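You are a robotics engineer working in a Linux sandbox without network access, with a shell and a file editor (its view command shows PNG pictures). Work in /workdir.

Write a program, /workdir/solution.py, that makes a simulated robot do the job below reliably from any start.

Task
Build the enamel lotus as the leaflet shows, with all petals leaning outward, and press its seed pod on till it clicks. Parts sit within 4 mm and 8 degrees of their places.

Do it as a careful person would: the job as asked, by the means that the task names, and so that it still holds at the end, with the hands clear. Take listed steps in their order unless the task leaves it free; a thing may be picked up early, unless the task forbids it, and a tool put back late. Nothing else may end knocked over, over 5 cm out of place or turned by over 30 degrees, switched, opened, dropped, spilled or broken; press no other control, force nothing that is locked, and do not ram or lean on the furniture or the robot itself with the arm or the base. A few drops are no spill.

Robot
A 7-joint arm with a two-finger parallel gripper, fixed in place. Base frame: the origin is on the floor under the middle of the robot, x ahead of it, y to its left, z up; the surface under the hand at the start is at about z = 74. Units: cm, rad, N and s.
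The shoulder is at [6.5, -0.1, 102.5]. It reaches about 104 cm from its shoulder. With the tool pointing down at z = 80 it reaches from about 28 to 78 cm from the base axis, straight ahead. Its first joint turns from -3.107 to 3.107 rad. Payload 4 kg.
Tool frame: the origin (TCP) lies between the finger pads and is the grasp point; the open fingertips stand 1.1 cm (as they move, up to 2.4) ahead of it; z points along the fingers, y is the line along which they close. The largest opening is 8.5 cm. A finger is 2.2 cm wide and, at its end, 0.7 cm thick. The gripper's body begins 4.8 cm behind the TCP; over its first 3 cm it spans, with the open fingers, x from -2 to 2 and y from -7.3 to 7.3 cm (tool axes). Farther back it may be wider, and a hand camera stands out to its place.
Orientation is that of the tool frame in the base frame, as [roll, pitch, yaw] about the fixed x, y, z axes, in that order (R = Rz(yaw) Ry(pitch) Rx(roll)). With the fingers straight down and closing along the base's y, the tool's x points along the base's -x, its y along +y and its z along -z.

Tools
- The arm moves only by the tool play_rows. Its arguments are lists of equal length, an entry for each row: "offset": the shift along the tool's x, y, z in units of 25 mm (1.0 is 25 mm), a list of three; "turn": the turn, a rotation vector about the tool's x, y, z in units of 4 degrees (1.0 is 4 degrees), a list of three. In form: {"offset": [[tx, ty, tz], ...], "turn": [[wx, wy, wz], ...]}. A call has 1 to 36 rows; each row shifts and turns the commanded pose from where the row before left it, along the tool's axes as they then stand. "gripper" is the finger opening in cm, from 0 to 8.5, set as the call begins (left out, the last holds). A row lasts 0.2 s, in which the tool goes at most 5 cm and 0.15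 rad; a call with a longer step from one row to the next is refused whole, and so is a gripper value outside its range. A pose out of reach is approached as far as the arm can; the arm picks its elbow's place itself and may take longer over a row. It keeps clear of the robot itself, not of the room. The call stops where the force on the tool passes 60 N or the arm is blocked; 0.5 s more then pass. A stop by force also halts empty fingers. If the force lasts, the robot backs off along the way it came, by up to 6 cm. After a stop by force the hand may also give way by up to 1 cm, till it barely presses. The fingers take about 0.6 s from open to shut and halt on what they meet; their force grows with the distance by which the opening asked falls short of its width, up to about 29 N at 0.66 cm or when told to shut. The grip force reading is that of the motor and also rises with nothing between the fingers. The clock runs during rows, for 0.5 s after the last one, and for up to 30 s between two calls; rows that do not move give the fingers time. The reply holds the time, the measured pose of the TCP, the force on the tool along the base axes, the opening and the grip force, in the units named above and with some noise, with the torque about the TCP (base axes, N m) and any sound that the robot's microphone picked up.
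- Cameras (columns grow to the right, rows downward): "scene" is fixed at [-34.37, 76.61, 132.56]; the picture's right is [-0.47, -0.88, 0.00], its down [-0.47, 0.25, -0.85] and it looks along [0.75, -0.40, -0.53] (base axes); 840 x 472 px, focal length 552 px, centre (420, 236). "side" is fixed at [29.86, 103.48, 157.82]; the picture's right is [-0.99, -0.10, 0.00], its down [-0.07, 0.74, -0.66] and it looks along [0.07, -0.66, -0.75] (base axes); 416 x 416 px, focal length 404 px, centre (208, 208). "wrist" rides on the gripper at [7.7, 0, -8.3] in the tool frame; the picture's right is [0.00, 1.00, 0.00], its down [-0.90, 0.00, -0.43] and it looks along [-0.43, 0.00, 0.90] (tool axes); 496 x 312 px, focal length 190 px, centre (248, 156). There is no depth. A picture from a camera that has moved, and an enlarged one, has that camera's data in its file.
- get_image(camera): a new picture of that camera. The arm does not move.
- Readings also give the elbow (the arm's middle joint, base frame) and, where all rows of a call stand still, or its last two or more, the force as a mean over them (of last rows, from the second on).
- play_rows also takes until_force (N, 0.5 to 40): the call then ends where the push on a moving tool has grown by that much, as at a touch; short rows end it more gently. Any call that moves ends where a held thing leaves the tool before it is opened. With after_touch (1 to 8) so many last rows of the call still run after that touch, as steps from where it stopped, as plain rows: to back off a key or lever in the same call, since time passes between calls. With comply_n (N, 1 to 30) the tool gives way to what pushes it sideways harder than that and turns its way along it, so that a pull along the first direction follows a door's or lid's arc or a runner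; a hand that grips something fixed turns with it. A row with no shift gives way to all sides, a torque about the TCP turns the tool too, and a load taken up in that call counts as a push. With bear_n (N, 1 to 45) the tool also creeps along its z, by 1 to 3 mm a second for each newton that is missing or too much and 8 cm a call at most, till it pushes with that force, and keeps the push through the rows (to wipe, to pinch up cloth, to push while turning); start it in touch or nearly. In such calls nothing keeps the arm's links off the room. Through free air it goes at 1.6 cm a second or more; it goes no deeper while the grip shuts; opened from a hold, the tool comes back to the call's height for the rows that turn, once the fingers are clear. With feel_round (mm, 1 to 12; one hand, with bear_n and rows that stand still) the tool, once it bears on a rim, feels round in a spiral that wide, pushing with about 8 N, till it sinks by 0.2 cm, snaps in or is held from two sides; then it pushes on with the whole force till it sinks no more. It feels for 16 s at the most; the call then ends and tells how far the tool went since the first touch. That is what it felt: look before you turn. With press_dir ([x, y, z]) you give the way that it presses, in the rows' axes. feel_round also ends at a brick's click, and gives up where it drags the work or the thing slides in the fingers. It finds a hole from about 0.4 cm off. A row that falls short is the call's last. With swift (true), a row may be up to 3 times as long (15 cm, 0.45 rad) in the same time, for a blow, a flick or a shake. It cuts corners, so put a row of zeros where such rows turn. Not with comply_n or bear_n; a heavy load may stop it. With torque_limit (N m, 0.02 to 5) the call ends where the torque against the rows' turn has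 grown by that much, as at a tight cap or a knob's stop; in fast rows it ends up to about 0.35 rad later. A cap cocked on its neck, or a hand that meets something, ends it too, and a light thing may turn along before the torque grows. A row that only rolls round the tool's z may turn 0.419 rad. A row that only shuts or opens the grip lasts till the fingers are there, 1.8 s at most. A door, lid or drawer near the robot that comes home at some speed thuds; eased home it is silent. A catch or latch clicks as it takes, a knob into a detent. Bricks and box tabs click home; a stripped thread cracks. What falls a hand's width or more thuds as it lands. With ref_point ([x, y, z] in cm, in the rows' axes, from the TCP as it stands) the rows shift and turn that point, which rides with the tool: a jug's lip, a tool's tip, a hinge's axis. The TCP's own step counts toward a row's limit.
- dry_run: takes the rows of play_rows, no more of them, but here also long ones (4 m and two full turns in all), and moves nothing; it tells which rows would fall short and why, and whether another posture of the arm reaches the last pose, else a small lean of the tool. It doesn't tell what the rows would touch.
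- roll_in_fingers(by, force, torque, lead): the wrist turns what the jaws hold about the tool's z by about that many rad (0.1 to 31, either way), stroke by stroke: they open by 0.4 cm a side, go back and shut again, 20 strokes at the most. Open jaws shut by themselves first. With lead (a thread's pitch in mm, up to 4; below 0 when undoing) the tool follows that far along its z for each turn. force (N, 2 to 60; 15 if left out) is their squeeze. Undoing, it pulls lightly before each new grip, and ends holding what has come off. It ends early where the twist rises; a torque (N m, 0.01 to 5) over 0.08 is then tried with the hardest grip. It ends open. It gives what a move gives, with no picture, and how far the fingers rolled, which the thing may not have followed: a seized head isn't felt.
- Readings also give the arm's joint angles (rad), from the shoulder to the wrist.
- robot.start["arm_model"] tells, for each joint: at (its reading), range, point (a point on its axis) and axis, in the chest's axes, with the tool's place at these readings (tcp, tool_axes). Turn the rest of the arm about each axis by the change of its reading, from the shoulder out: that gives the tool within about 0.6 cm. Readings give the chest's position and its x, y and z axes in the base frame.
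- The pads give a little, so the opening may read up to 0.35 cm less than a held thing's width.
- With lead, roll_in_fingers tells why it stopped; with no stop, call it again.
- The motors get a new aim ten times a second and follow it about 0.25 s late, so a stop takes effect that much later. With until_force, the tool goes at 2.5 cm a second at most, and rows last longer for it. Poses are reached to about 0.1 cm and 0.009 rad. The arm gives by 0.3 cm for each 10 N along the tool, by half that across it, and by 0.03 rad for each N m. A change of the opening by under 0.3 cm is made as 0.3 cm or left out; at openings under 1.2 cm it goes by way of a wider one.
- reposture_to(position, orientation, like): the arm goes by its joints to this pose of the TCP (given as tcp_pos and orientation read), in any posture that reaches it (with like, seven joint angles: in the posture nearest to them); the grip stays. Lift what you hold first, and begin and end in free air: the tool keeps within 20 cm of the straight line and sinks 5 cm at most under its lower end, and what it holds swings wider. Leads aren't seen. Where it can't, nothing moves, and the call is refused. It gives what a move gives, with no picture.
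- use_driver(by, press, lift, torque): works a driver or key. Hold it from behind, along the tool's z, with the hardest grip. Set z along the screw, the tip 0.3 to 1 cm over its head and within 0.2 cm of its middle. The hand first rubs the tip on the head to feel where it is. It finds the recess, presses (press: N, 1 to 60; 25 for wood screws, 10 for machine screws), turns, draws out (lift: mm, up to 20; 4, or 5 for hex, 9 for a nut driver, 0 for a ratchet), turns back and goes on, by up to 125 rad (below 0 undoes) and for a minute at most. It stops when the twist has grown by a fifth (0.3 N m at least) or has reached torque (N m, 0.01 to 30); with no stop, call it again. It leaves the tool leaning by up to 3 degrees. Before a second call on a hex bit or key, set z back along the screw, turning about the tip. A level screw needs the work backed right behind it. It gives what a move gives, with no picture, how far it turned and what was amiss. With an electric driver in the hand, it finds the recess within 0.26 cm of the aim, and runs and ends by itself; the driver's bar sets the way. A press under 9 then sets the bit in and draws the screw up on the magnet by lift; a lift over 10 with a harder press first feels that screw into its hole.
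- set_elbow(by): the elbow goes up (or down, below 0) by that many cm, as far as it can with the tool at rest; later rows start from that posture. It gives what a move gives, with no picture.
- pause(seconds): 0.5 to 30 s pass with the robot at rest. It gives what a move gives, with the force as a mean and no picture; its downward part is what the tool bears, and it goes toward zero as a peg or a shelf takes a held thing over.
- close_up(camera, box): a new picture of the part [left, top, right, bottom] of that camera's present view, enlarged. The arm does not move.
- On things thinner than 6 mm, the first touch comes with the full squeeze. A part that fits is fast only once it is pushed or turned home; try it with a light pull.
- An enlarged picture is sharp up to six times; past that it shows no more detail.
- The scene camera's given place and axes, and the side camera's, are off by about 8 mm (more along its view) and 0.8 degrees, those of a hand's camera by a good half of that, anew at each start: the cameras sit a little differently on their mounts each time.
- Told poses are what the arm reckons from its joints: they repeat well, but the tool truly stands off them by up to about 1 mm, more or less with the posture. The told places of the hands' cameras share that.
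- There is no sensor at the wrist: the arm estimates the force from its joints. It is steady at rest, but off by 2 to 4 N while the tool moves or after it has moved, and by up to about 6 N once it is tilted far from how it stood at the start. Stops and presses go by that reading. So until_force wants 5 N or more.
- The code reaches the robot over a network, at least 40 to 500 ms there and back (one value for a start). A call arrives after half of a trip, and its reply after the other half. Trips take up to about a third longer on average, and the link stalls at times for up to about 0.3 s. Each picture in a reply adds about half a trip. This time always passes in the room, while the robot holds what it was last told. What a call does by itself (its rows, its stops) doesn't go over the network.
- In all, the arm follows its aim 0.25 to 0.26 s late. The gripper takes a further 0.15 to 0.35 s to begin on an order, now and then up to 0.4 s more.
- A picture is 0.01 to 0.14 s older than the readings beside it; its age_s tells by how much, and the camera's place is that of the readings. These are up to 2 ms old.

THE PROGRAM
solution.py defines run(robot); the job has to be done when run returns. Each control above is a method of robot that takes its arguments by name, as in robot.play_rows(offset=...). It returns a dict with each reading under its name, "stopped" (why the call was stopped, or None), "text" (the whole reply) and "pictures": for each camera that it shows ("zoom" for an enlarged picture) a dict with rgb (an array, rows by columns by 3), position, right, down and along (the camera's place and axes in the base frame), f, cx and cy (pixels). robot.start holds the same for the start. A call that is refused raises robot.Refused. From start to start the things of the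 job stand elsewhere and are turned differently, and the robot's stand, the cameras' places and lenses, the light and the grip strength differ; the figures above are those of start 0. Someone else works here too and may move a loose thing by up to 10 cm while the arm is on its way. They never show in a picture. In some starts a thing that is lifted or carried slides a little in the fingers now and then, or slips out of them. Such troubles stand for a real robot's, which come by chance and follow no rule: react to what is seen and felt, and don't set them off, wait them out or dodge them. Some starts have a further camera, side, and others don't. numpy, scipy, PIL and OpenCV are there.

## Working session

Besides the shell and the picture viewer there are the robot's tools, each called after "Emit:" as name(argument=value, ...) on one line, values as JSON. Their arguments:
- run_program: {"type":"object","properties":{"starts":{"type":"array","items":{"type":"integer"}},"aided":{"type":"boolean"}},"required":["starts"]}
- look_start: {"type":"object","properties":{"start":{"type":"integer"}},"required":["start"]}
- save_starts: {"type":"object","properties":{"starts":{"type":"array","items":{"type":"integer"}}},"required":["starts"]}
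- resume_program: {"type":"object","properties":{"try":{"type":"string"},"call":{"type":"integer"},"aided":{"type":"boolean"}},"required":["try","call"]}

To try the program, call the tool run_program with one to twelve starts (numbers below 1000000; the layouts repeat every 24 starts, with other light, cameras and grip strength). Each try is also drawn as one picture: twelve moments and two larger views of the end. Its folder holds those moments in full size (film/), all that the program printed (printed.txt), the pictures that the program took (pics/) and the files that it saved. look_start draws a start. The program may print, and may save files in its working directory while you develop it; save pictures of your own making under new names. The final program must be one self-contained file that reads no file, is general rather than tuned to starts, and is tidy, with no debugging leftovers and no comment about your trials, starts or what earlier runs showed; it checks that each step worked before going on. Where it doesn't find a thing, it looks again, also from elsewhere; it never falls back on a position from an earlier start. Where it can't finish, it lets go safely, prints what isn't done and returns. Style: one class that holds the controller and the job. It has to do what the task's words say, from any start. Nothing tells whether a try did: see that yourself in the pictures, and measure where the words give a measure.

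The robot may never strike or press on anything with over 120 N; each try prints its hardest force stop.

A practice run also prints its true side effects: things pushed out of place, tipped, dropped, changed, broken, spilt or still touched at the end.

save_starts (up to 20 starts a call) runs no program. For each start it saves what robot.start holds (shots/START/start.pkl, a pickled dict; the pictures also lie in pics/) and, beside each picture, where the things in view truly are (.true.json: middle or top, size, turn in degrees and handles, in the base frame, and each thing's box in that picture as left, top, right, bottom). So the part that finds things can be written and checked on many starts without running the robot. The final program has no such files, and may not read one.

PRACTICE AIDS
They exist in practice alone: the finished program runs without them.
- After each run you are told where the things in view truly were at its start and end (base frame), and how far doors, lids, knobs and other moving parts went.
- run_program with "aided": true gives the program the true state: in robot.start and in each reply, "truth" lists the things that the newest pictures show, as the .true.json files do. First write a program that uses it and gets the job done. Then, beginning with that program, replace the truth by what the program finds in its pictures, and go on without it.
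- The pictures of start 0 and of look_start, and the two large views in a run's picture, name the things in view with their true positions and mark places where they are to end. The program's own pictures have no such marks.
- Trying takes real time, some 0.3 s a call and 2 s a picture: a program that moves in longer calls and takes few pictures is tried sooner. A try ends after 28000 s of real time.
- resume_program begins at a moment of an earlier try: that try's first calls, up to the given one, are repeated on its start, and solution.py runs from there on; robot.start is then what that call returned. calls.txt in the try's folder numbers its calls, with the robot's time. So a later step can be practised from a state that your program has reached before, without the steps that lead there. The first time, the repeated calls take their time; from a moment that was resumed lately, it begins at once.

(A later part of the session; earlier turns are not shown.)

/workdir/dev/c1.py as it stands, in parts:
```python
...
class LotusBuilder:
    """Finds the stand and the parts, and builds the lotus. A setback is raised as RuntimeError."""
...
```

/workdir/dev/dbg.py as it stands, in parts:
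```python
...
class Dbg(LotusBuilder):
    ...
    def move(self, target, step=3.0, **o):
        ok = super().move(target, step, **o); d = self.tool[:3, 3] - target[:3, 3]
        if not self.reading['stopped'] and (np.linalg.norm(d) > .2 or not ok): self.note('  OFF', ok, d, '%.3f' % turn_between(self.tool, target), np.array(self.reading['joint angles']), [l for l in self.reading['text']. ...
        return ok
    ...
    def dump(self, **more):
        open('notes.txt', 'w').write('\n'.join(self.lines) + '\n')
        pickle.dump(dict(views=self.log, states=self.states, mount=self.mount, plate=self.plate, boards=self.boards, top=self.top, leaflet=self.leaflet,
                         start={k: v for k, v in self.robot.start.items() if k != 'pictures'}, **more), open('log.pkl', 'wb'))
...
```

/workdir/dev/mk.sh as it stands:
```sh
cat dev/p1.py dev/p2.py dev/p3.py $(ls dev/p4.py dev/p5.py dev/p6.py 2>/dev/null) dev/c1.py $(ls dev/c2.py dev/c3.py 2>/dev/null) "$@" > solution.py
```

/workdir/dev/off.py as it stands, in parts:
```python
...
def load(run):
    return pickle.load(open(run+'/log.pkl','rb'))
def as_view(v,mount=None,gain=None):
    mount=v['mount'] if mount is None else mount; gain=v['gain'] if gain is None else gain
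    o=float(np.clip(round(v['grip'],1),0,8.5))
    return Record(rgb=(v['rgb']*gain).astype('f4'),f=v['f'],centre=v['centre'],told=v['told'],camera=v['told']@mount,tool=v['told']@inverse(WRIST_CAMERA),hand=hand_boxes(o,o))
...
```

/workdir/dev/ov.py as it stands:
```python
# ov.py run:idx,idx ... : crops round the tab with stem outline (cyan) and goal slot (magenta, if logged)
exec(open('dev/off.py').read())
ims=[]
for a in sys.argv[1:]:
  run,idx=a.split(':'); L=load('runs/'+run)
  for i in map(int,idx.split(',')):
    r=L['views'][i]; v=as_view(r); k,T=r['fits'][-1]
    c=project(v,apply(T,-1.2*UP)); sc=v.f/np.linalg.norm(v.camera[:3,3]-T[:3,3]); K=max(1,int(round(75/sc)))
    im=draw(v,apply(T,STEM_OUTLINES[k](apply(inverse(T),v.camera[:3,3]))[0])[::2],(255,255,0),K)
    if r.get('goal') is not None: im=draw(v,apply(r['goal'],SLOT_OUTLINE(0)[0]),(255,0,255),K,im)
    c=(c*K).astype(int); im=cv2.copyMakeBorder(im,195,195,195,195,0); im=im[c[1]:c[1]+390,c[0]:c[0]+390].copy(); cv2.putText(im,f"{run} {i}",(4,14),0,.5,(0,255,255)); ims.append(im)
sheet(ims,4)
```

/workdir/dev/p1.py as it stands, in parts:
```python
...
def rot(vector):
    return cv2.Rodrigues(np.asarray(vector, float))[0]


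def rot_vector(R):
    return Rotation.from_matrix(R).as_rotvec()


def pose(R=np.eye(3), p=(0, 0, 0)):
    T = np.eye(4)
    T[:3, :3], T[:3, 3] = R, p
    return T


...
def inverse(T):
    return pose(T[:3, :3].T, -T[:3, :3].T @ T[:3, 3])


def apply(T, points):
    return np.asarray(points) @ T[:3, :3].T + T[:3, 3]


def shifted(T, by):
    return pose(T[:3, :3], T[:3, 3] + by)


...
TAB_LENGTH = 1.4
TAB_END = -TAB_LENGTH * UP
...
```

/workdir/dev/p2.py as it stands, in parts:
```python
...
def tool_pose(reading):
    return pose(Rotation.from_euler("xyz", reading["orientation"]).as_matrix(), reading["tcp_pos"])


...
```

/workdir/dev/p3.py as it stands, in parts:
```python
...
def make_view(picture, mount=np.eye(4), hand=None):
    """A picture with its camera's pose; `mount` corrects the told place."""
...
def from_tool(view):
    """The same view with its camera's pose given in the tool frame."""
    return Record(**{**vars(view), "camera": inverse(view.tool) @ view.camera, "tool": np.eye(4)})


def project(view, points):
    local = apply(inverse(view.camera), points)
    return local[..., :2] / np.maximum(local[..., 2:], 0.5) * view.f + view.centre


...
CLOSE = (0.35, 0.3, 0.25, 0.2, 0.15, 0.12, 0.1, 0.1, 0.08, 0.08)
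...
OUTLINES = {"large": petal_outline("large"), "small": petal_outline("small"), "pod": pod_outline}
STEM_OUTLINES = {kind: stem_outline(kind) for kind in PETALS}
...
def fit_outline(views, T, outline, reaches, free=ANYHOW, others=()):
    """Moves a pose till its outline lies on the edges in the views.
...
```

Emit:
run_program(starts=[14,3])

```text
start 14: the program crashed; ended at 0 s after 1 calls; force stops 0; side effects: none; picture: runs/023_start14/film.png
truly, at the start (base frame, cm): lotus stand middle [44.9, 25.5, 78.5], turned -45.0 degrees; large petal middle [40.0, 58.0, 75.0], turned -125.0 degrees; large petal middle [10.0, 60.0, 74.7], turned 177.0 degrees; large petal middle [26.4, 38.4, 74.4], turned -6.0 degrees; large petal middle [15.8, 47.2, 74.3], turned -39.0 degrees; large petal middle [24.2, 66.5, 75.2], turned -46.0 degrees; small petal middle [69.4, 27.8, 75.0], turned -84.0 degrees; small petal middle [69.7, -2.9, 75.2], turned 4.0 degrees; small petal middle [84.1, 13.7, 75.3], turned -163.0 degrees; small petal middle [75.8, 21.7, 75.4], turned -37.0 degrees; small petal middle [57.5, 6.5, 74.5], turned -61.0 degrees; seed pod middle [71.4, -10.9, 75.5], turned -133.0 degrees; large petal board middle [27.2, 56.9, 75.2], turned -45.0 degrees
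truly, at the end (base frame, cm): lotus stand middle [44.9, 25.5, 78.5], turned -45.0 degrees; large petal middle [40.0, 58.0, 75.0], turned -125.0 degrees; large petal middle [10.0, 60.0, 74.7], turned 177.0 degrees; large petal middle [26.4, 38.4, 74.4], turned -6.0 degrees; large petal middle [15.8, 47.2, 74.3], turned -39.0 degrees; large petal middle [24.2, 66.5, 75.2], turned -46.0 degrees; small petal middle [69.4, 27.8, 75.0], turned -84.0 degrees; small petal middle [69.7, -2.9, 75.2], turned 4.0 degrees; small petal middle [84.1, 13.7, 75.3], turned -163.0 degrees; small petal middle [75.8, 21.7, 75.4], turned -37.0 degrees; small petal middle [57.5, 6.5, 74.5], turned -61.0 degrees; seed pod middle [71.4, -10.9, 75.5], turned -133.0 degrees; large petal board middle [27.2, 56.9, 75.2], turned -45.0 degrees
Traceback (most recent call last):
  File "solution.py", line 2096, in run
    A.append(inverse(b.aim) @ tool_pose(r)); B.append(inverse(b.aim) @ v.tool)
                              ~~~~~~~~~^^^
  File "solution.py", line 272, in tool_pose
    return pose(Rotation.from_euler("xyz", reading["orientation"]).as_matrix(), reading["tcp_pos"])
                                           ~~~~~~~^^^^^^^^^^^^^^^
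KeyError: 'orientation'

start 3: the program crashed; ended at 0 s after 1 calls; force stops 0; side effects: none; picture: runs/023_start3/film.png
truly, at the start (base frame, cm): lotus stand middle [42.1, 26.5, 78.5], turned 57.0 degrees; large petal middle [34.5, 54.8, 75.0], turned -122.0 degrees; large petal middle [21.8, 65.5, 75.2], turned -30.0 degrees; large petal middle [24.9, 43.5, 75.2], turned -165.0 degrees; large petal middle [8.3, 54.9, 75.2], turned -55.0 degrees; large petal middle [29.5, 60.5, 74.7], turned 54.0 degrees; small petal middle [64.6, 28.7, 75.2], turned -34.0 degrees; small petal middle [62.4, 22.0, 76.2], turned 164.0 degrees; small petal middle [49.2, 10.0, 74.6], turned -28.0 degrees; small petal middle [77.9, 16.5, 74.5], turned -37.0 degrees; small petal middle [66.4, 17.7, 76.1], turned 27.0 degrees; seed pod middle [68.7, 3.6, 76.4], turned -18.0 degrees; small petal board middle [63.8, 12.9, 75.2], turned -57.0 degrees
truly, at the end (base frame, cm): lotus stand middle [42.1, 26.5, 78.5], turned 57.0 degrees; large petal middle [34.5, 54.8, 75.0], turned -122.0 degrees; large petal middle [21.8, 65.5, 75.2], turned -30.0 degrees; large petal middle [24.9, 43.5, 75.2], turned -165.0 degrees; large petal middle [8.3, 54.9, 75.2], turned -55.0 degrees; large petal middle [29.5, 60.5, 74.7], turned 54.0 degrees; small petal middle [64.6, 28.7, 75.2], turned -34.0 degrees; small petal middle [62.4, 22.0, 76.2], turned 164.0 degrees; small petal middle [49.2, 10.0, 74.6], turned -28.0 degrees; small petal middle [77.9, 16.5, 74.5], turned -37.0 degrees; small petal middle [66.4, 17.7, 76.1], turned 27.0 degrees; seed pod middle [68.7, 3.6, 76.4], turned -18.0 degrees; small petal board middle [63.8, 12.9, 75.2], turned -57.0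 degrees
Traceback (most recent call last):
  File "solution.py", line 2096, in run
    A.append(inverse(b.aim) @ tool_pose(r)); B.append(inverse(b.aim) @ v.tool)
                              ~~~~~~~~~^^^
  File "solution.py", line 272, in tool_pose
    return pose(Rotation.from_euler("xyz", reading["orientation"]).as_matrix(), reading["tcp_pos"])
                                           ~~~~~~~^^^^^^^^^^^^^^^
KeyError: 'orientation'
```

```bash
cd /workdir && cat > dev/e9.py <<'E'

def run(robot):
    np.set_printoptions(precision=3, suppress=True, linewidth=200)
    b = LotusBuilder(robot)
    for k in range(3):
        if k: b.move(shifted(b.aim @ pose(rot([0.15*k, 0.1, 0.3])), [4, -5, 0])); robot.pause(seconds=.6)
        A, B = [], []
        for _ in range(6):
            p = robot.pause(seconds=.5)
            r = robot.close_up(camera="wrist", box=[200, 120, 290, 180]); v = make_view(r["pictures"]["zoom"])
            A.append(inverse(b.aim) @ tool_pose(p)); B.append(inverse(b.aim) @ v.tool)
        for X in (A, B):
            X = np.array([np.r_[T[:3, 3], rot_vector(T[:3, :3])] for T in X]); print(X.mean(0), X.std(0))
    print(r["pictures"]["zoom"]["position"], r["pictures"]["zoom"]["along"], p["tcp_pos"])
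E
sh dev/mk.sh dev/e9.py
```

```text
(no output)
```

Emit:
run_program(starts=[14], aided=true)

```text
start 14: the program ran to its end; ended at 36 s after 40 calls; force stops 0; side effects: none; picture: runs/024_start14/film.png
truly, at the start (base frame, cm): lotus stand middle [44.9, 25.5, 78.5], turned -45.0 degrees; large petal middle [40.0, 58.0, 75.0], turned -125.0 degrees; large petal middle [10.0, 60.0, 74.7], turned 177.0 degrees; large petal middle [26.4, 38.4, 74.4], turned -6.0 degrees; large petal middle [15.8, 47.2, 74.3], turned -39.0 degrees; large petal middle [24.2, 66.5, 75.2], turned -46.0 degrees; small petal middle [69.4, 27.8, 75.0], turned -84.0 degrees; small petal middle [69.7, -2.9, 75.2], turned 4.0 degrees; small petal middle [84.1, 13.7, 75.3], turned -163.0 degrees; small petal middle [75.8, 21.7, 75.4], turned -37.0 degrees; small petal middle [57.5, 6.5, 74.5], turned -61.0 degrees; seed pod middle [71.4, -10.9, 75.5], turned -133.0 degrees; large petal board middle [27.2, 56.9, 75.2], turned -45.0 degrees
truly, at the end (base frame, cm): lotus stand middle [44.9, 25.5, 78.5], turned -45.0 degrees; large petal middle [40.0, 58.0, 75.0], turned -125.0 degrees; large petal middle [10.0, 60.0, 74.7], turned 177.0 degrees; large petal middle [26.4, 38.4, 74.4], turned -6.0 degrees; large petal middle [15.8, 47.2, 74.3], turned -39.0 degrees; large petal middle [24.2, 66.5, 75.2], turned -46.0 degrees; small petal middle [69.4, 27.8, 75.0], turned -84.0 degrees; small petal middle [69.7, -2.9, 75.2], turned 4.0 degrees; small petal middle [84.1, 13.7, 75.3], turned -163.0 degrees; small petal middle [75.8, 21.7, 75.4], turned -37.0 degrees; small petal middle [57.5, 6.5, 74.5], turned -61.0 degrees; seed pod middle [71.4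, -10.9, 75.5], turned -133.0 degrees; small petal board middle [71.8, 12.4, 75.2], turned -45.0 degrees
[0. 0. 0. 0. 0. 0.] [0. 0. 0. 0. 0. 0.]
[-0.167 -0.041  0.284 -0.001  0.    -0.001] [0.005 0.    0.    0.    0.    0.   ]
[-0.004 -0.034 -0.025 -0.004 -0.005  0.002] [0.004 0.001 0.001 0.    0.    0.   ]
[-0.159 -0.04   0.265 -0.005 -0.003  0.   ] [0.    0.001 0.004 0.    0.    0.   ]
[ 0.022 -0.042  0.035  0.004  0.     0.   ] [0. 0. 0. 0. 0. 0.]
[-0.176 -0.013  0.322  0.003  0.001 -0.002] [0. 0. 0. 0. 0. 0.]
[ 37.63  29.05 113.62] [ 0.051 -0.561 -0.826] [41.03, 21.93, 106.03]
```

```bash
cd /workdir && export OMP_NUM_THREADS=1 && cat dev/t19.py; for s in 1 2 3 4 5 6 9 10 11 12 13; do echo -n "$s: "; tail -1 runs/022_start$s/printed.txt | tr ' ' '\n' | grep x | tr '\n' ' '; echo; done
```

```text
exec(open('dev/off.py').read())
D=pickle.load(open('dev/ins_022.pkl','rb')); R=[]
b=LotusBuilder.__new__(LotusBuilder)
for d in D:
    h=d['held']; k=h.kind; b.held=h; prior=h.grip; rows=[]
    for r in d['views']:
        v=as_view(r); g=inverse(v.tool)@r['fits'][-1][1]
        try: rough=b.fit_held(v)
        except RuntimeError: break
        h.grip=rough
        st,sh=fit_outline([from_tool(v)],rough,STEM_OUTLINES[k],CLOSE)
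        rows.append(dict(i=r['i'],tool=v.tool,cam=v.camera,rough=rough,stem=st,used=g,push=r['push'],goal=r.get('goal'),share=fit_part([from_tool(v)],k,rough,(),FINE[-1:]).share))
    else: R.append(dict(run=d['run'],kind=k,on=d['on'],prior=prior,rows=rows,came=h.came_from))
pickle.dump(R,open('dev/ins_fits.pkl','wb')); print(len(R))
1: lSxxx 
2: lSxx sSx 
3: sSx sRx 
4: lRxxx sRxxx 
5: lSx 
6: 
9: sSx 
10: sSxx sSx sRxxx 
11: sSx sRxxxxxxx 
12: sSx sRxxxxx 
13: sRxxxxx 
```

```bash
cd /workdir && export OMP_NUM_THREADS=1 && cat > dev/t22.py <<'E'
exec(open('dev/off.py').read())
D=pickle.load(open('dev/ins_022.pkl','rb')); R=pickle.load(open('dev/ins_fits.pkl','rb'))
key=lambda run,i:(run,i)
V={(d['run'],r['i']):r for d in D for r in d['views']}
tip=lambda T: apply(T,TAB_END)
res=[]
for d in R:
    if d['run']=='022_start14' or d['run']=='022_start10': pass
    rows=d['rows']; last=rows[-1]; G=last['goal']; k=d['kind']
    bias=apply(inverse(G)@last['tool']@last['rough'],TAB_END)[:2]
    for r in rows: r['view']=from_tool(as_view(V[d['run'],r['i']])); r['h']=(r['tool']@r['rough'])[2,3]-G[2,3]-TAB_LENGTH
    tries=[n for n,r in enumerate(rows) if r['push'] and r['push'][0]<1]
    for t,n in enumerate(tries):
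        pre=rows[n-1]; Rg=(inverse(G)@pre['tool'])[:3,:3]
        err=lambda T: bias+(Rg@(tip(T)-tip(pre['rough'])))[:2]
        past=[r for r in rows[:n] if not r['push']]
        def aligned(rs,always=False):
            out=[]
            for r in rs:
                v=r['view']; eye=apply(inverse(pre['rough']),v.camera[:3,3]); e=OUTLINES[k](eye)[0]
                slid=np.abs(project(v,apply(pre['rough'],e))-project(v,apply(r['rough'],e))).max()*np.linalg.norm(eye)/v.f
                out.append(v if slid<.06 and not always else Record(**{**vars(v),'camera':pre['rough']@inverse(r['rough'])@v.camera,'hand':None}))
            return out
        fit=lambda vs: fit_outline(vs,pre['rough'],STEM_OUTLINES[k],CLOSE)[0]
        far=[r for r in past if r['h']>1.5]
        E=dict(rough=err(pre['rough']),used=err(pre['used']),all=err(fit(aligned(past[:4]))),far=err(fit(aligned(far[:4]))),farA=err(fit(aligned(far[:4],True))))
        res.append(dict(run=d['run'],i=pre['i'],kind=k,on=d['on'],t=t,hit=rows[n]['push'][1]>.5,E=E,tilt=round(np.degrees(np.arctan2(d['prior'][0,2],-d['prior'][2,2]))/30)*30))
    for r in rows: del r['view']
pickle.dump(res,open('dev/t22.pkl','wb'))
for name,sel in (('first',lambda r:r['t']==0),('retry',lambda r:r['t']>0)):
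  for e in res[0]['E']:
    X=np.abs(np.array([r['E'][e] for r in res if sel(r)])); print(name,len(X),e,'x>.08',(X[:,0]>.08).sum(),'x>.12',(X[:,0]>.12).sum(),'x>.18',(X[:,0]>.18).sum(),'y>.12',(X[:,1]>.12).sum())
E
time python3 dev/t22.py
```

```text
first 174 rough x>.08 31 x>.12 10 x>.18 6 y>.12 2
first 174 used x>.08 26 x>.12 6 x>.18 3 y>.12 3
first 174 all x>.08 22 x>.12 6 x>.18 1 y>.12 0
first 174 far x>.08 20 x>.12 7 x>.18 1 y>.12 0
first 174 farA x>.08 24 x>.12 6 x>.18 1 y>.12 1
retry 56 rough x>.08 19 x>.12 12 x>.18 9 y>.12 4
retry 56 used x>.08 27 x>.12 20 x>.18 13 y>.12 9
retry 56 all x>.08 25 x>.12 14 x>.18 7 y>.12 4
retry 56 far x>.08 25 x>.12 16 x>.18 7 y>.12 0
retry 56 farA x>.08 25 x>.12 14 x>.18 7 y>.12 0
real	0m59.677s
user	0m58.133s
sys	0m1.460s
```

```bash
cd /workdir && cat > dev/t23.py <<'E'
import pickle,numpy as np,itertools
res=pickle.load(open('dev/t22.pkl','rb'))
seqs=[]
for r in res:
    if r['t']==0: seqs.append([])
    seqs[-1].append(r)
for s in seqs:
    if len(s)>1 and s[0]['run'] not in('022_start14',):
        print(s[0]['run'][9:],s[0]['i'],s[0]['kind'][0],s[0]['on'][0],s[0]['tilt'])
        for e in ('rough','used','far'): print('   %5s'%e,' '.join('%+.2f,%+.2f'%tuple(r['E'][e]) for r in s))
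E
python3 dev/t23.py
```

```text
1 57 l s 60
   rough -0.14,+0.04 -0.14,+0.04 -0.14,+0.04 -0.14,+0.04
    used -0.14,+0.04 -0.17,+0.04 -0.17,+0.04 -0.18,+0.02
     far -0.14,+0.04 -0.14,+0.04 -0.14,+0.04 -0.14,+0.04
10 93 s s 0
   rough +0.02,-0.01 +0.02,-0.01 +0.02,-0.01
    used +0.07,-0.01 +0.06,-0.01 +0.08,-0.01
     far +0.07,-0.01 +0.07,-0.01 +0.08,-0.01
10 108 s s 60
   rough +0.01,+0.03 +0.01,+0.03
    used +0.03,+0.02 +0.04,+0.03
     far +0.03,+0.02 +0.03,+0.03
10 226 s r 60
   rough +0.05,-0.03 +0.05,-0.03 +0.05,-0.03 +0.05,-0.03
    used +0.07,-0.04 +0.00,-0.04 -0.01,-0.04 -0.02,-0.04
     far +0.06,-0.04 +0.07,-0.03 +0.10,-0.03 +0.09,-0.04
11 111 s s 0
   rough +0.04,-0.05 +0.04,-0.05
    used +0.05,-0.05 +0.04,-0.06
     far +0.07,-0.06 +0.04,-0.06
11 164 s r 60
   rough -0.78,+0.09 -0.78,+0.09 -0.78,+0.09 -0.78,+0.09 -0.78,+0.09 -0.78,+0.09 -0.78,+0.09 -0.78,+0.09
    used -0.94,+0.07 -0.63,+0.14 -0.77,+0.08 -0.78,+0.12 -0.65,+0.13 -0.64,+0.14 -0.77,+0.08 -0.71,+0.05
     far -0.75,+0.10 -0.75,+0.09 -0.75,+0.10 -0.75,+0.09 -0.75,+0.09 -0.75,+0.09 -0.75,+0.09 -0.75,+0.09
12 99 s s -30
   rough -0.27,-0.04 -0.27,-0.04
    used +0.00,-0.05 -0.04,-0.05
     far +0.01,-0.06 -0.03,-0.06
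12 182 s r 60
   rough -0.01,-0.12 -0.01,-0.12 -0.01,-0.12 -0.01,-0.12 -0.01,-0.12 -0.01,-0.12
    used +0.09,-0.14 +0.09,-0.16 -0.23,-0.12 +0.03,-0.12 -0.28,-0.16 +0.02,-0.13
     far +0.12,-0.12 +0.12,-0.11 +0.11,-0.11 +0.12,-0.11 +0.11,-0.12 +0.12,-0.12
13 104 s r 60
   rough -0.02,-0.03 -0.02,-0.03 -0.02,-0.03 -0.02,-0.03 -0.02,-0.03 -0.02,-0.03
    used +0.02,-0.04 +0.00,-0.03 -0.10,-0.03 -0.05,-0.03 -0.17,-0.02 -0.02,-0.04
     far +0.02,-0.05 +0.04,-0.03 +0.01,-0.04 +0.01,-0.04 +0.01,-0.04 +0.01,-0.04
2 52 l s 60
   rough -0.11,-0.01 -0.11,-0.01 -0.11,-0.01
    used +0.04,-0.02 +0.09,-0.04 +0.12,-0.04
     far -0.14,+0.00 -0.11,-0.01 -0.10,-0.01
2 168 s s 0
   rough -0.02,-0.01 -0.02,-0.01
    used -0.01,-0.01 +0.00,-0.01
     far -0.01,-0.01 -0.05,-0.01
3 135 s s 0
   rough +0.09,-0.03 +0.09,-0.03
    used +0.11,-0.03 +0.04,-0.03
     far +0.11,-0.04 +0.12,-0.03
3 196 s r 60
   rough +0.05,-0.04 +0.05,-0.04
    used -0.23,-0.10 +0.08,-0.06
     far +0.06,-0.05 +0.05,-0.05
4 65 l r 60
   rough -0.11,+0.04 -0.11,+0.04 -0.11,+0.04 -0.11,+0.04
    used -0.16,+0.04 -0.14,+0.04 -0.13,+0.04 -0.14,+0.04
     far -0.15,+0.04 -0.12,+0.04 -0.12,+0.04 -0.12,+0.04
4 140 s r 60
   rough -0.07,+0.00 -0.07,+0.00 -0.07,+0.00 -0.07,+0.00
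    used -0.03,-0.01 -0.25,+0.02 -0.06,-0.01 -0.04,-0.01
     far -0.03,-0.01 +0.07,-0.00 -0.02,-0.01 -0.02,-0.01
5 77 l s 0
   rough +0.08,+0.11 +0.08,+0.11
    used -0.25,+0.15 +0.04,+0.02
     far +0.06,+0.06 +0.02,+0.08
9 85 s s 60
   rough -0.03,+0.02 -0.03,+0.02
    used -0.01,+0.01 -0.04,+0.01
     far +0.00,+0.00 +0.02,+0.00
```

```bash
cd /workdir && show(){ awk -v a=$2 -v b=$3 '{n=substr($2,2)+0; if(n>=a&&n<=b)print}' runs/022_start$1/notes.txt | grep -v "route\|held n1" | cut -c1-170 | sed 's/stopped in row/row/; s/the force on the tool changed by as much as was asked; th//'; echo; }; show 13 100 121; show 4 137 151
```

```text
997 v101   held n2 0.91 tab moved [-0.06  0.01 -0.04] turn [ 0.2 -1.1 -0.1] vs rough [0.08 0.02 0.02] err [0. 0. 0.]
997 v102   goal [-0.12  0.14] 0.3
998 v102 insert small rack 0 [19.66 49.92 76.55] [ 0.  0. 39.] tilt 68
1002 v103   held n3 0.93 tab moved [-0.01  0.    0.01] turn [-0.1 -0.   0. ] vs rough [0.05 0.02 0.01] err [0. 0. 0.]
1005 v104   held n3 0.96 tab moved [-0.02 -0.01  0.01] turn [-0.1 -0.1  0.1] vs rough [0.03 0.01 0.02] err [0. 0. 0.]
1005 v104   slot [-0.02 -0.02]
1010 v104   play {'until_force': 6} stop: row 8:  F [2.2, -3.6, -0.1] w 4.13 z 82.45
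1011 v105   push 0.8 res [0.04 0.03] reached 0.31
1017 v107   held n2 0.93 tab moved [0.09 0.   0.07] turn [-0.4  2.  -0.1] vs rough [0.02 0.01 0.02] err [0. 0. 0.]
1017 v107   slot [0. 0.]
1021 v107   play {'until_force': 6} stop: row 6:  F [-0.6, -0.9, 1.0] w 4.13 z 82.6
1022 v108   push 0.8 res [0.04 0.  ] reached -0.22
1028 v110   held n2 0.94 tab moved [0.05 0.01 0.05] turn [-0.2  1.2 -0.1] vs rough [ 0.29  0.01 -0.18] err [ 0.26 -0.   -0.21]
1028 v110   slot [0. 0.]
1032 v110   play {'until_force': 6} stop: row 8:  F [1.5, -2.9, 0.9] w 4.13 z 82.6
1034 v111   push 0.8 res [-0.07  0.05] reached -0.02
1040 v113   held n2 0.90 tab moved [0.07 0.02 0.08] turn [-0.1  2.  -0.3] vs rough [ 0.11  0.   -0.06] err [ 0.09 -0.   -0.08]
1040 v113   slot [0. 0.]
1044 v113   play {'until_force': 6} stop: row 7:  F [2.6, -1.7, 1.0] w 4.13 z 82.58
1045 v114   push 0.8 res [-0.04  0.  ] reached -0.00
1051 v116   held n2 0.95 tab moved [-0.   -0.   -0.01] turn [-0.1 -0.1  0. ] vs rough [ 0.06 -0.   -0.17] err [ 0.09 -0.   -0.07]
1051 v116   slot [0. 0.]
1056 v116   play {'until_force': 6} stop: row 8:  F [1.4, -0.5, 1.0] w 4.13 z 82.53
1057 v117   push 0.8 res [0.   0.04] reached 0.01
1063 v119   held n2 0.93 tab moved [ 0. -0. -0.] turn [-0.1  0.   0. ] vs rough [ 0.13  0.01 -0.04] err [ 0.09 -0.   -0.07]
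1063 v119   slot [-0.01  0.03]
1067 v119   play {'until_force': 6} stop: None F [-2.5, -1.9, 1.8] w 4.13 z 81.73
1068 v120   push 0.8 res [-0.09  0.01] reached 0.79
1071 v121   push 1.35 res None reached 1.30
1076 v121 plan small [21.04 51.05 79.86] -> stand shut 4.2 worth 0.75 0.75 tilt 3 grip [ 1.25 -0.    4.72] [-180.    0. -180.]

1239 v137   held n2 0.92 tab moved [ 0.02 -0.   -0.01] turn [0.4 0.1 0.1] vs rough [0.04 0.02 0.04] err [0. 0. 0.]
1239 v138   goal [-0.12 -0.06] 0.2
1241 v138 insert small rack 0 [45.05 45.04 76.54] [ 0.   0.  -3.9] tilt 69
1246 v139   held n3 0.93 tab moved [-0.  0.  0.] turn [ 0.2 -0.   0. ] vs rough [0.04 0.01 0.01] err [0. 0. 0.]
1250 v140   held n3 0.92 tab moved [-0.    0.    0.01] turn [0.1 0.  0. ] vs rough [0.04 0.02 0.03] err [0. 0. 0.]
1250 v140   slot [0.09 0.02]
1255 v140   play {'until_force': 6} stop: row 9:  F [-0.4, 4.7, 5.9] w 4.07 z 81.86
1257 v141   push 0.8 res [ 0.03 -0.01] reached -0.00
1265 v143   held n2 0.91 tab moved [-0.   -0.    0.01] turn [0.2 0.  0. ] vs rough [-0.07 -0.01 -0.17] err [0. 0. 0.]
1265 v143   slot [0. 0.]
1270 v143   play {'until_force': 6} stop: row 9:  F [-0.7, 3.5, 5.1] w 4.07 z 81.79
1272 v144   push 0.8 res [ 0.03 -0.01] reached -0.04
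1280 v146   held n2 0.92 tab moved [-0.01 -0.   -0.01] turn [-0.  -0.2  0. ] vs rough [ 0.09  0.01 -0.02] err [ 0.06 -0.   -0.06]
1280 v146   slot [-0.03 -0.02]
1286 v146   play {'until_force': 6} stop: row 8:  F [-0.6, 4.2, 4.4] w 4.07 z 81.7
1287 v147   push 0.8 res [-0.1   0.03] reached -0.04
1295 v149   held n2 0.88 tab moved [-0. -0. -0.] turn [-0.5 -0.2  0. ] vs rough [0.06 0.01 0.02] err [ 0.03 -0.   -0.03]
1295 v149   slot [0.   0.02]
1301 v149   play {'until_force': 6} stop: None F [-0.7, 2.8, 6.1] w 4.07 z 81.01
1302 v150   push 0.8 res [ 0.01 -0.01] reached 0.64
1306 v151   push 1.35 res None reached 1.28
1312 v151 plan small [46.92 44.93 79.86] -> stand shut 4.2 worth 0.52 0.52 tilt 3 grip [2.   0.   4.72] [180.   0. 180.]
```

```bash
cd /workdir && export OMP_NUM_THREADS=1 && python3 dev/ov.py 022_start13:104,105,108,111,114,117,120,121 022_start4:140,141,144,147
```

```text
(no output)
```

View /workdir/v/a.png

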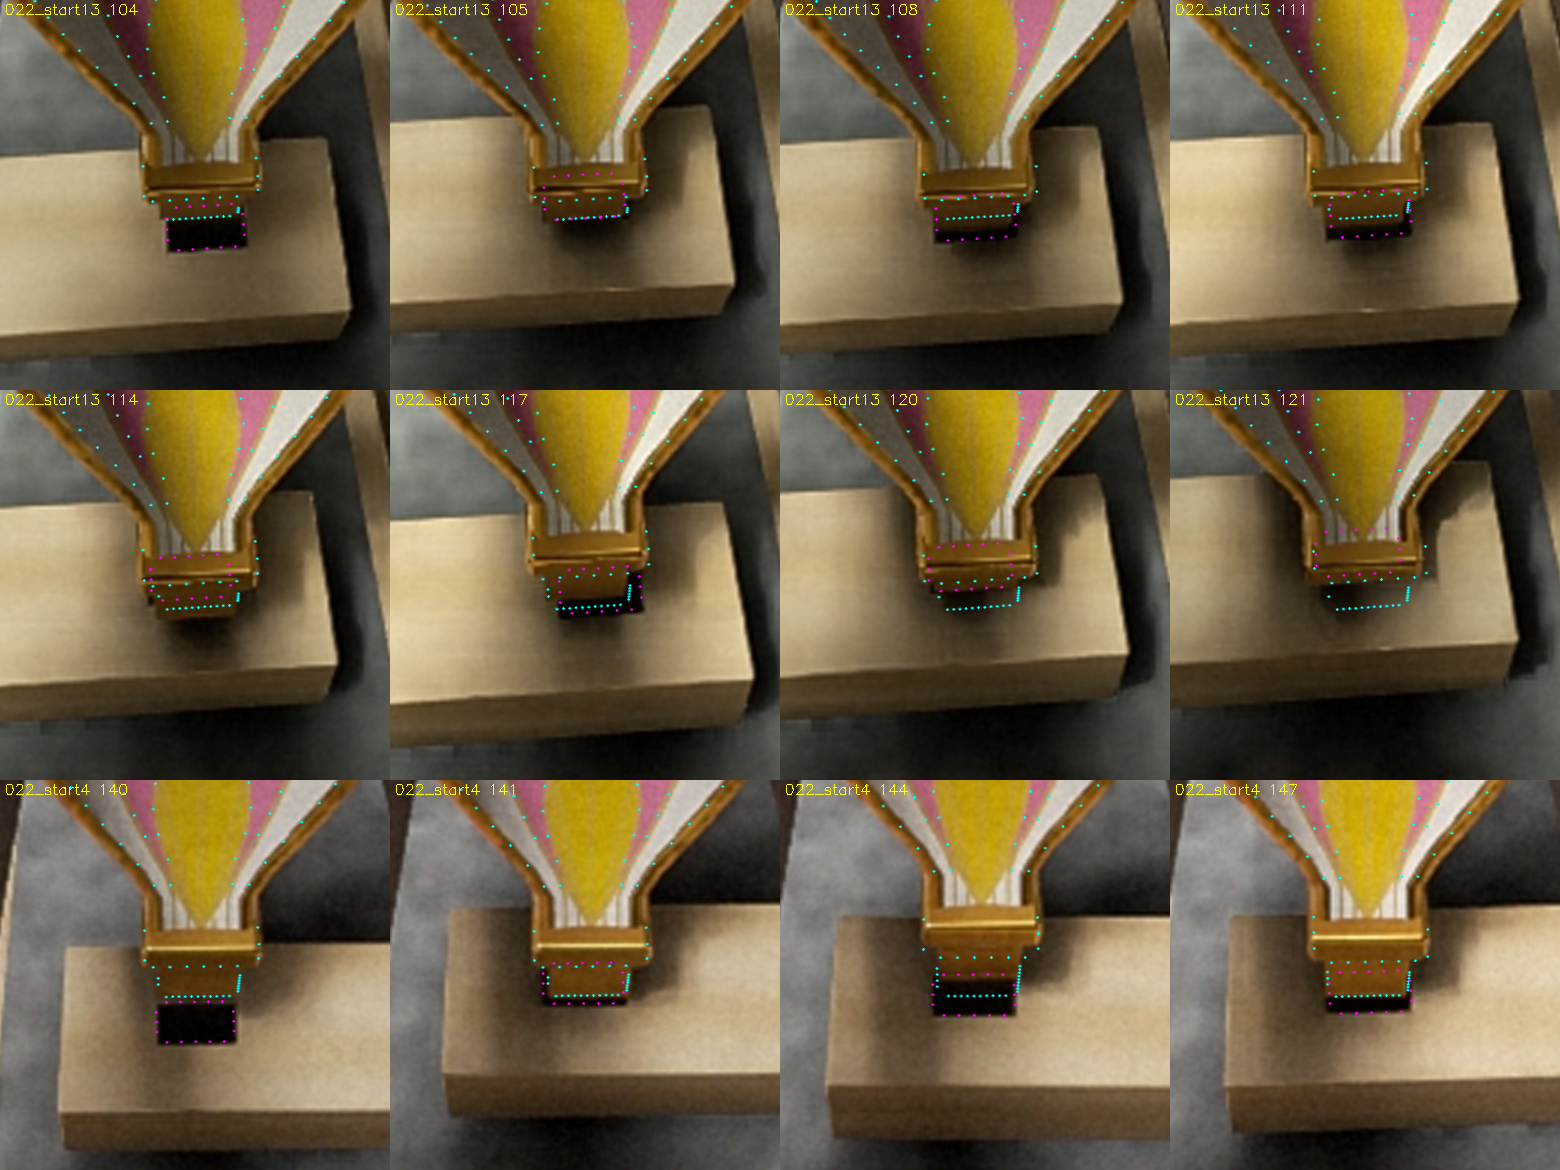

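```bash
cd /workdir && export OMP_NUM_THREADS=1 && cat dev/ed.py && grep -n "def alike" -A12 dev/p5.py && grep -n "\.rough\|\.views\|\.error\|held.views\|from_tool\|make_view" dev/p?.py dev/c?.py dev/dbg.py | cut -c1-150 && cat dev/p6.py
```

```text
def sub(f,a,b,n=1):
    f='/workdir/dev/'+f+'.py'; s=open(f).read(); assert s.count(a)>=1,(f,a); assert n is None or s.count(a)==n,(f,a,s.count(a)); open(f,'w').write(s.replace(a,b))
def between(f,a,z,b):
    """replace from the start of a up to (not including) z"""
    f='/workdir/dev/'+f+'.py'; s=open(f).read(); i=s.index(a); j=s.index(z,i+1); open(f,'w').write(s[:i]+b+s[j:])
163:def alike(a, b, shift, turn):
164-    """Whether two poses of a part agree within a shift and a turn. The pod's spin doesn't count."""
165-    turned = angle_between(a.pose[:3, 2], b.pose[:3, 2]) if a.kind == "pod" else turn_between(a.pose, b.pose)
166-    return np.linalg.norm(middle(a) - middle(b)) < shift and turned < turn
167-
168-
169-def same_part(a, b):
170-    """Whether two finds take up the same room."""
171-    return np.mean(cKDTree(body_points([a])).query(body_points([b]))[0] < 0.35) > 0.3
dev/p3.py:5:def make_view(picture, mount=np.eye(4), hand=None):
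dev/p3.py:18:def from_tool(view):
dev/c1.py:196:        return make_view(picture, self.mount, self.hand)
dev/c1.py:225:        views = [make_view(picture) for picture in self.robot.start["pictures"].values()]
dev/c3.py:7:        views = self.views_round(centre, half)
dev/c3.py:100:        found = find_parts(self.views_round(last, 18), last[2] + np.arange(0.5, 3, 0.5),
dev/c3.py:114:        views = self.views_round(self.plate[:3, 3] + 2 * UP, 10)
dev/c3.py:117:            views = self.views_round(self.plate[:3, 3] + 2 * UP, 10)
dev/c3.py:149:        held, view = self.held, from_tool(view)
dev/c3.py:175:        held, rough, view = self.held, self.fit_held(view), from_tool(view)
dev/c3.py:178:        slid = np.abs(project(view, apply(rough, edges)) - project(view, apply(held.rough, edges))).max()
dev/c3.py:179:        held.views = [view] + (held.views[:2] if slid * np.linalg.norm(eye) / view.f < 0.12 else [])
dev/c3.py:180:        held.rough = rough
dev/c3.py:182:            held.grip = shifted(fit_outline(held.views, rough, STEM_OUTLINES[held.kind], CLOSE)[0], held.error)
dev/c3.py:319:        view = make_view(self.robot.start["pictures"]["wrist"], hand=self.hand)
dev/c3.py:369:        slid = apply(self.fit_held(view), TAB_END) - apply(held.rough, TAB_END)
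dev/c3.py:382:                ray = unit(end - held.views[0].camera[:3, 3])
dev/c3.py:385:                held.grip, held.error = shifted(held.grip, error), held.error + error
dev/c3.py:391:            touch, held.views = (self.tool if depth < 0.4 else None), []
dev/dbg.py:69:        self.note('  held n%d %.2f' % (len(h.views), fit_part([view], h.kind, view.tool @ h.rough, (), FINE[-1:]).share), 'tab moved', a


# ---------------------------------------------------------------- planning holds and places

REST_PITCH = {"large": rad(51.5), "small": rad(71), "pod": rad(78)}
# Ways to let a part go on the table: pitch and roll from its rest (degrees), and the gap under it.
RELEASES = ((0, 0, 0.05), (0, 0, 0.7), (0, 25, 0.3), (0, -25, 0.3), (30, 0, 0.1), (-25, 0, 0.1),
            (60, 0, 0.1), (-45, 0, 0.1), (0, 60, 0.3), (0, -60, 0.3), (80, 0, 0.1))
BODY_RADIUS, PAD_HALF, JAW_GAP, RELEASE_GAP = 0.1, 1.1, 0.9, 0.5
DRAG_LENGTH, LEAST_EASE, PATIENCE = 3.5, -0.5, 40
DETOUR = {"stand": 0.0, "rack": 0.45, "end": 0.45, "table": 0.9}


def outline_points(low, high, z):
    points = box_points((*low, z), (*high, z), 0.3)
    return points[(np.isclose(points[:, :2], low) | np.isclose(points[:, :2], high)).any(1)]


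BOARD_POINTS = np.vstack([outline_points((-BOARD_HALF,) * 2, (BOARD_HALF,) * 2, FELT_HEIGHT - BODY_RADIUS)]
                         + [outline_points(low, high, RACK_HEIGHT - BODY_RADIUS) for low, high in RACKS])
STAND_POINTS = np.array([5.9 * level(a) - z * UP for a in rad(np.arange(0, 360, 6)) for z in np.arange(0.1, 7.5)]
                        + [0.3 * level(a) + z * UP for a in rad(np.arange(0, 360, 60)) for z in (0.4, 0.8, 1.2)])


def laid_down(kind):
    """Poses over the origin in which a part may be let go, each with a cost.

    From all but the last, which is a petal's rest on its face, it comes to lie face up.
    """
    m, rest = MODELS[kind], REST_PITCH[kind]
    ways = [(pitch, roll, drop, 0.2 * drop + 0.01 * (abs(pitch) + abs(roll))) for pitch, roll, drop in RELEASES
            if kind != "pod" or (roll == 0 and abs(pitch) <= 30)]
    found = []
    for pitch, roll, drop, cost in ways + [(175, 0, 0.1, 2.2)] * (kind in PETALS):
        R = rot([rad(roll), 0, 0]) @ rot([0, rest + rad(pitch), 0])
        lowest = (m.body @ R.T)[:, 2].min() - BODY_RADIUS * (kind != "pod")
        found.append((pose(R, -R @ m.middle * [1, 1, 0] + (drop - lowest) * UP), cost))
    return found


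def in_plain_view(kind, grip, shut):
    """Whether the camera can measure a part held like this: a petal not by its collar, nor edge on."""
    if kind == "pod":
        return True
    sight = unit(WRIST_CAMERA[:3, 3] - apply(grip, PETALS[kind].middle))
    return shut > 2.2 and abs(sight @ grip[:3, :3] @ PETALS[kind].blade[:3, 2]) > 0.4


@lru_cache(maxsize=None)
def holds(kind):
    """The ways to hold a part, with the fingertips level with the two places that they are to press."""
    m = MODELS[kind]
    if kind == "pod":
        families = [(m.waist, m.width, UP, range(0, 121, 10), range(-180, 180, 10), (0,), 0.0),
                    (m.waist - 0.6 * UP, m.width, UP, range(130, 181, 10), range(-180, 180, 10), (0,), 0.0)]
    else:
        flat = round(np.degrees(REST_PITCH[kind]), -1)
        families = [(m.waist, m.width, m.blade[:3, 0], range(-180, 180, 10), (0, 7, -7, 15, -15, 25, -25), (0, 0.45, -0.45, 0.75), 0.0),
                    (0.2 * UP, 1.36, m.blade[:3, 0], flat + np.arange(-180, 180, 15), (0, 12, -12, 25, -25), (0.8, -0.8), 0.25)]
    found = []
    for centre, width, axis, pitches, rolls, offsets, cost in families:
        for pitch, roll, offset in grid(rad(pitches), rad(rolls), offsets):
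            R = rot(axis * roll) @ rot([0, np.pi - pitch, 0])
            across = R[:, 1] if kind == "pod" else np.array([0.0, 1.0, 0.0])
            contacts = (np.outer([0.5, -0.5], width * across) @ R) + [offset, 0, 0]
            found.append(Record(R=R, tips=centre - offset * R[:, 0], contacts=contacts, width=width, pitch=pitch,
                                cost=cost + (0 if kind == "pod" else 0.6 * abs(roll)),
                                wings=m.body[np.abs(m.body[:, 1]) > width / 2 + 0.2]))
    return found


def firmness(contacts, depth):
    """How well the pads cover the places that they press, with the fingertips `depth` beyond them."""
    inside = min((depth - contacts[:, 2]).min(), (PAD_HALF + 0.2 - np.abs(contacts[:, 0])).min())
    return min(inside, 0.5 + 0.5 * (inside - 0.5), 0.75)
```

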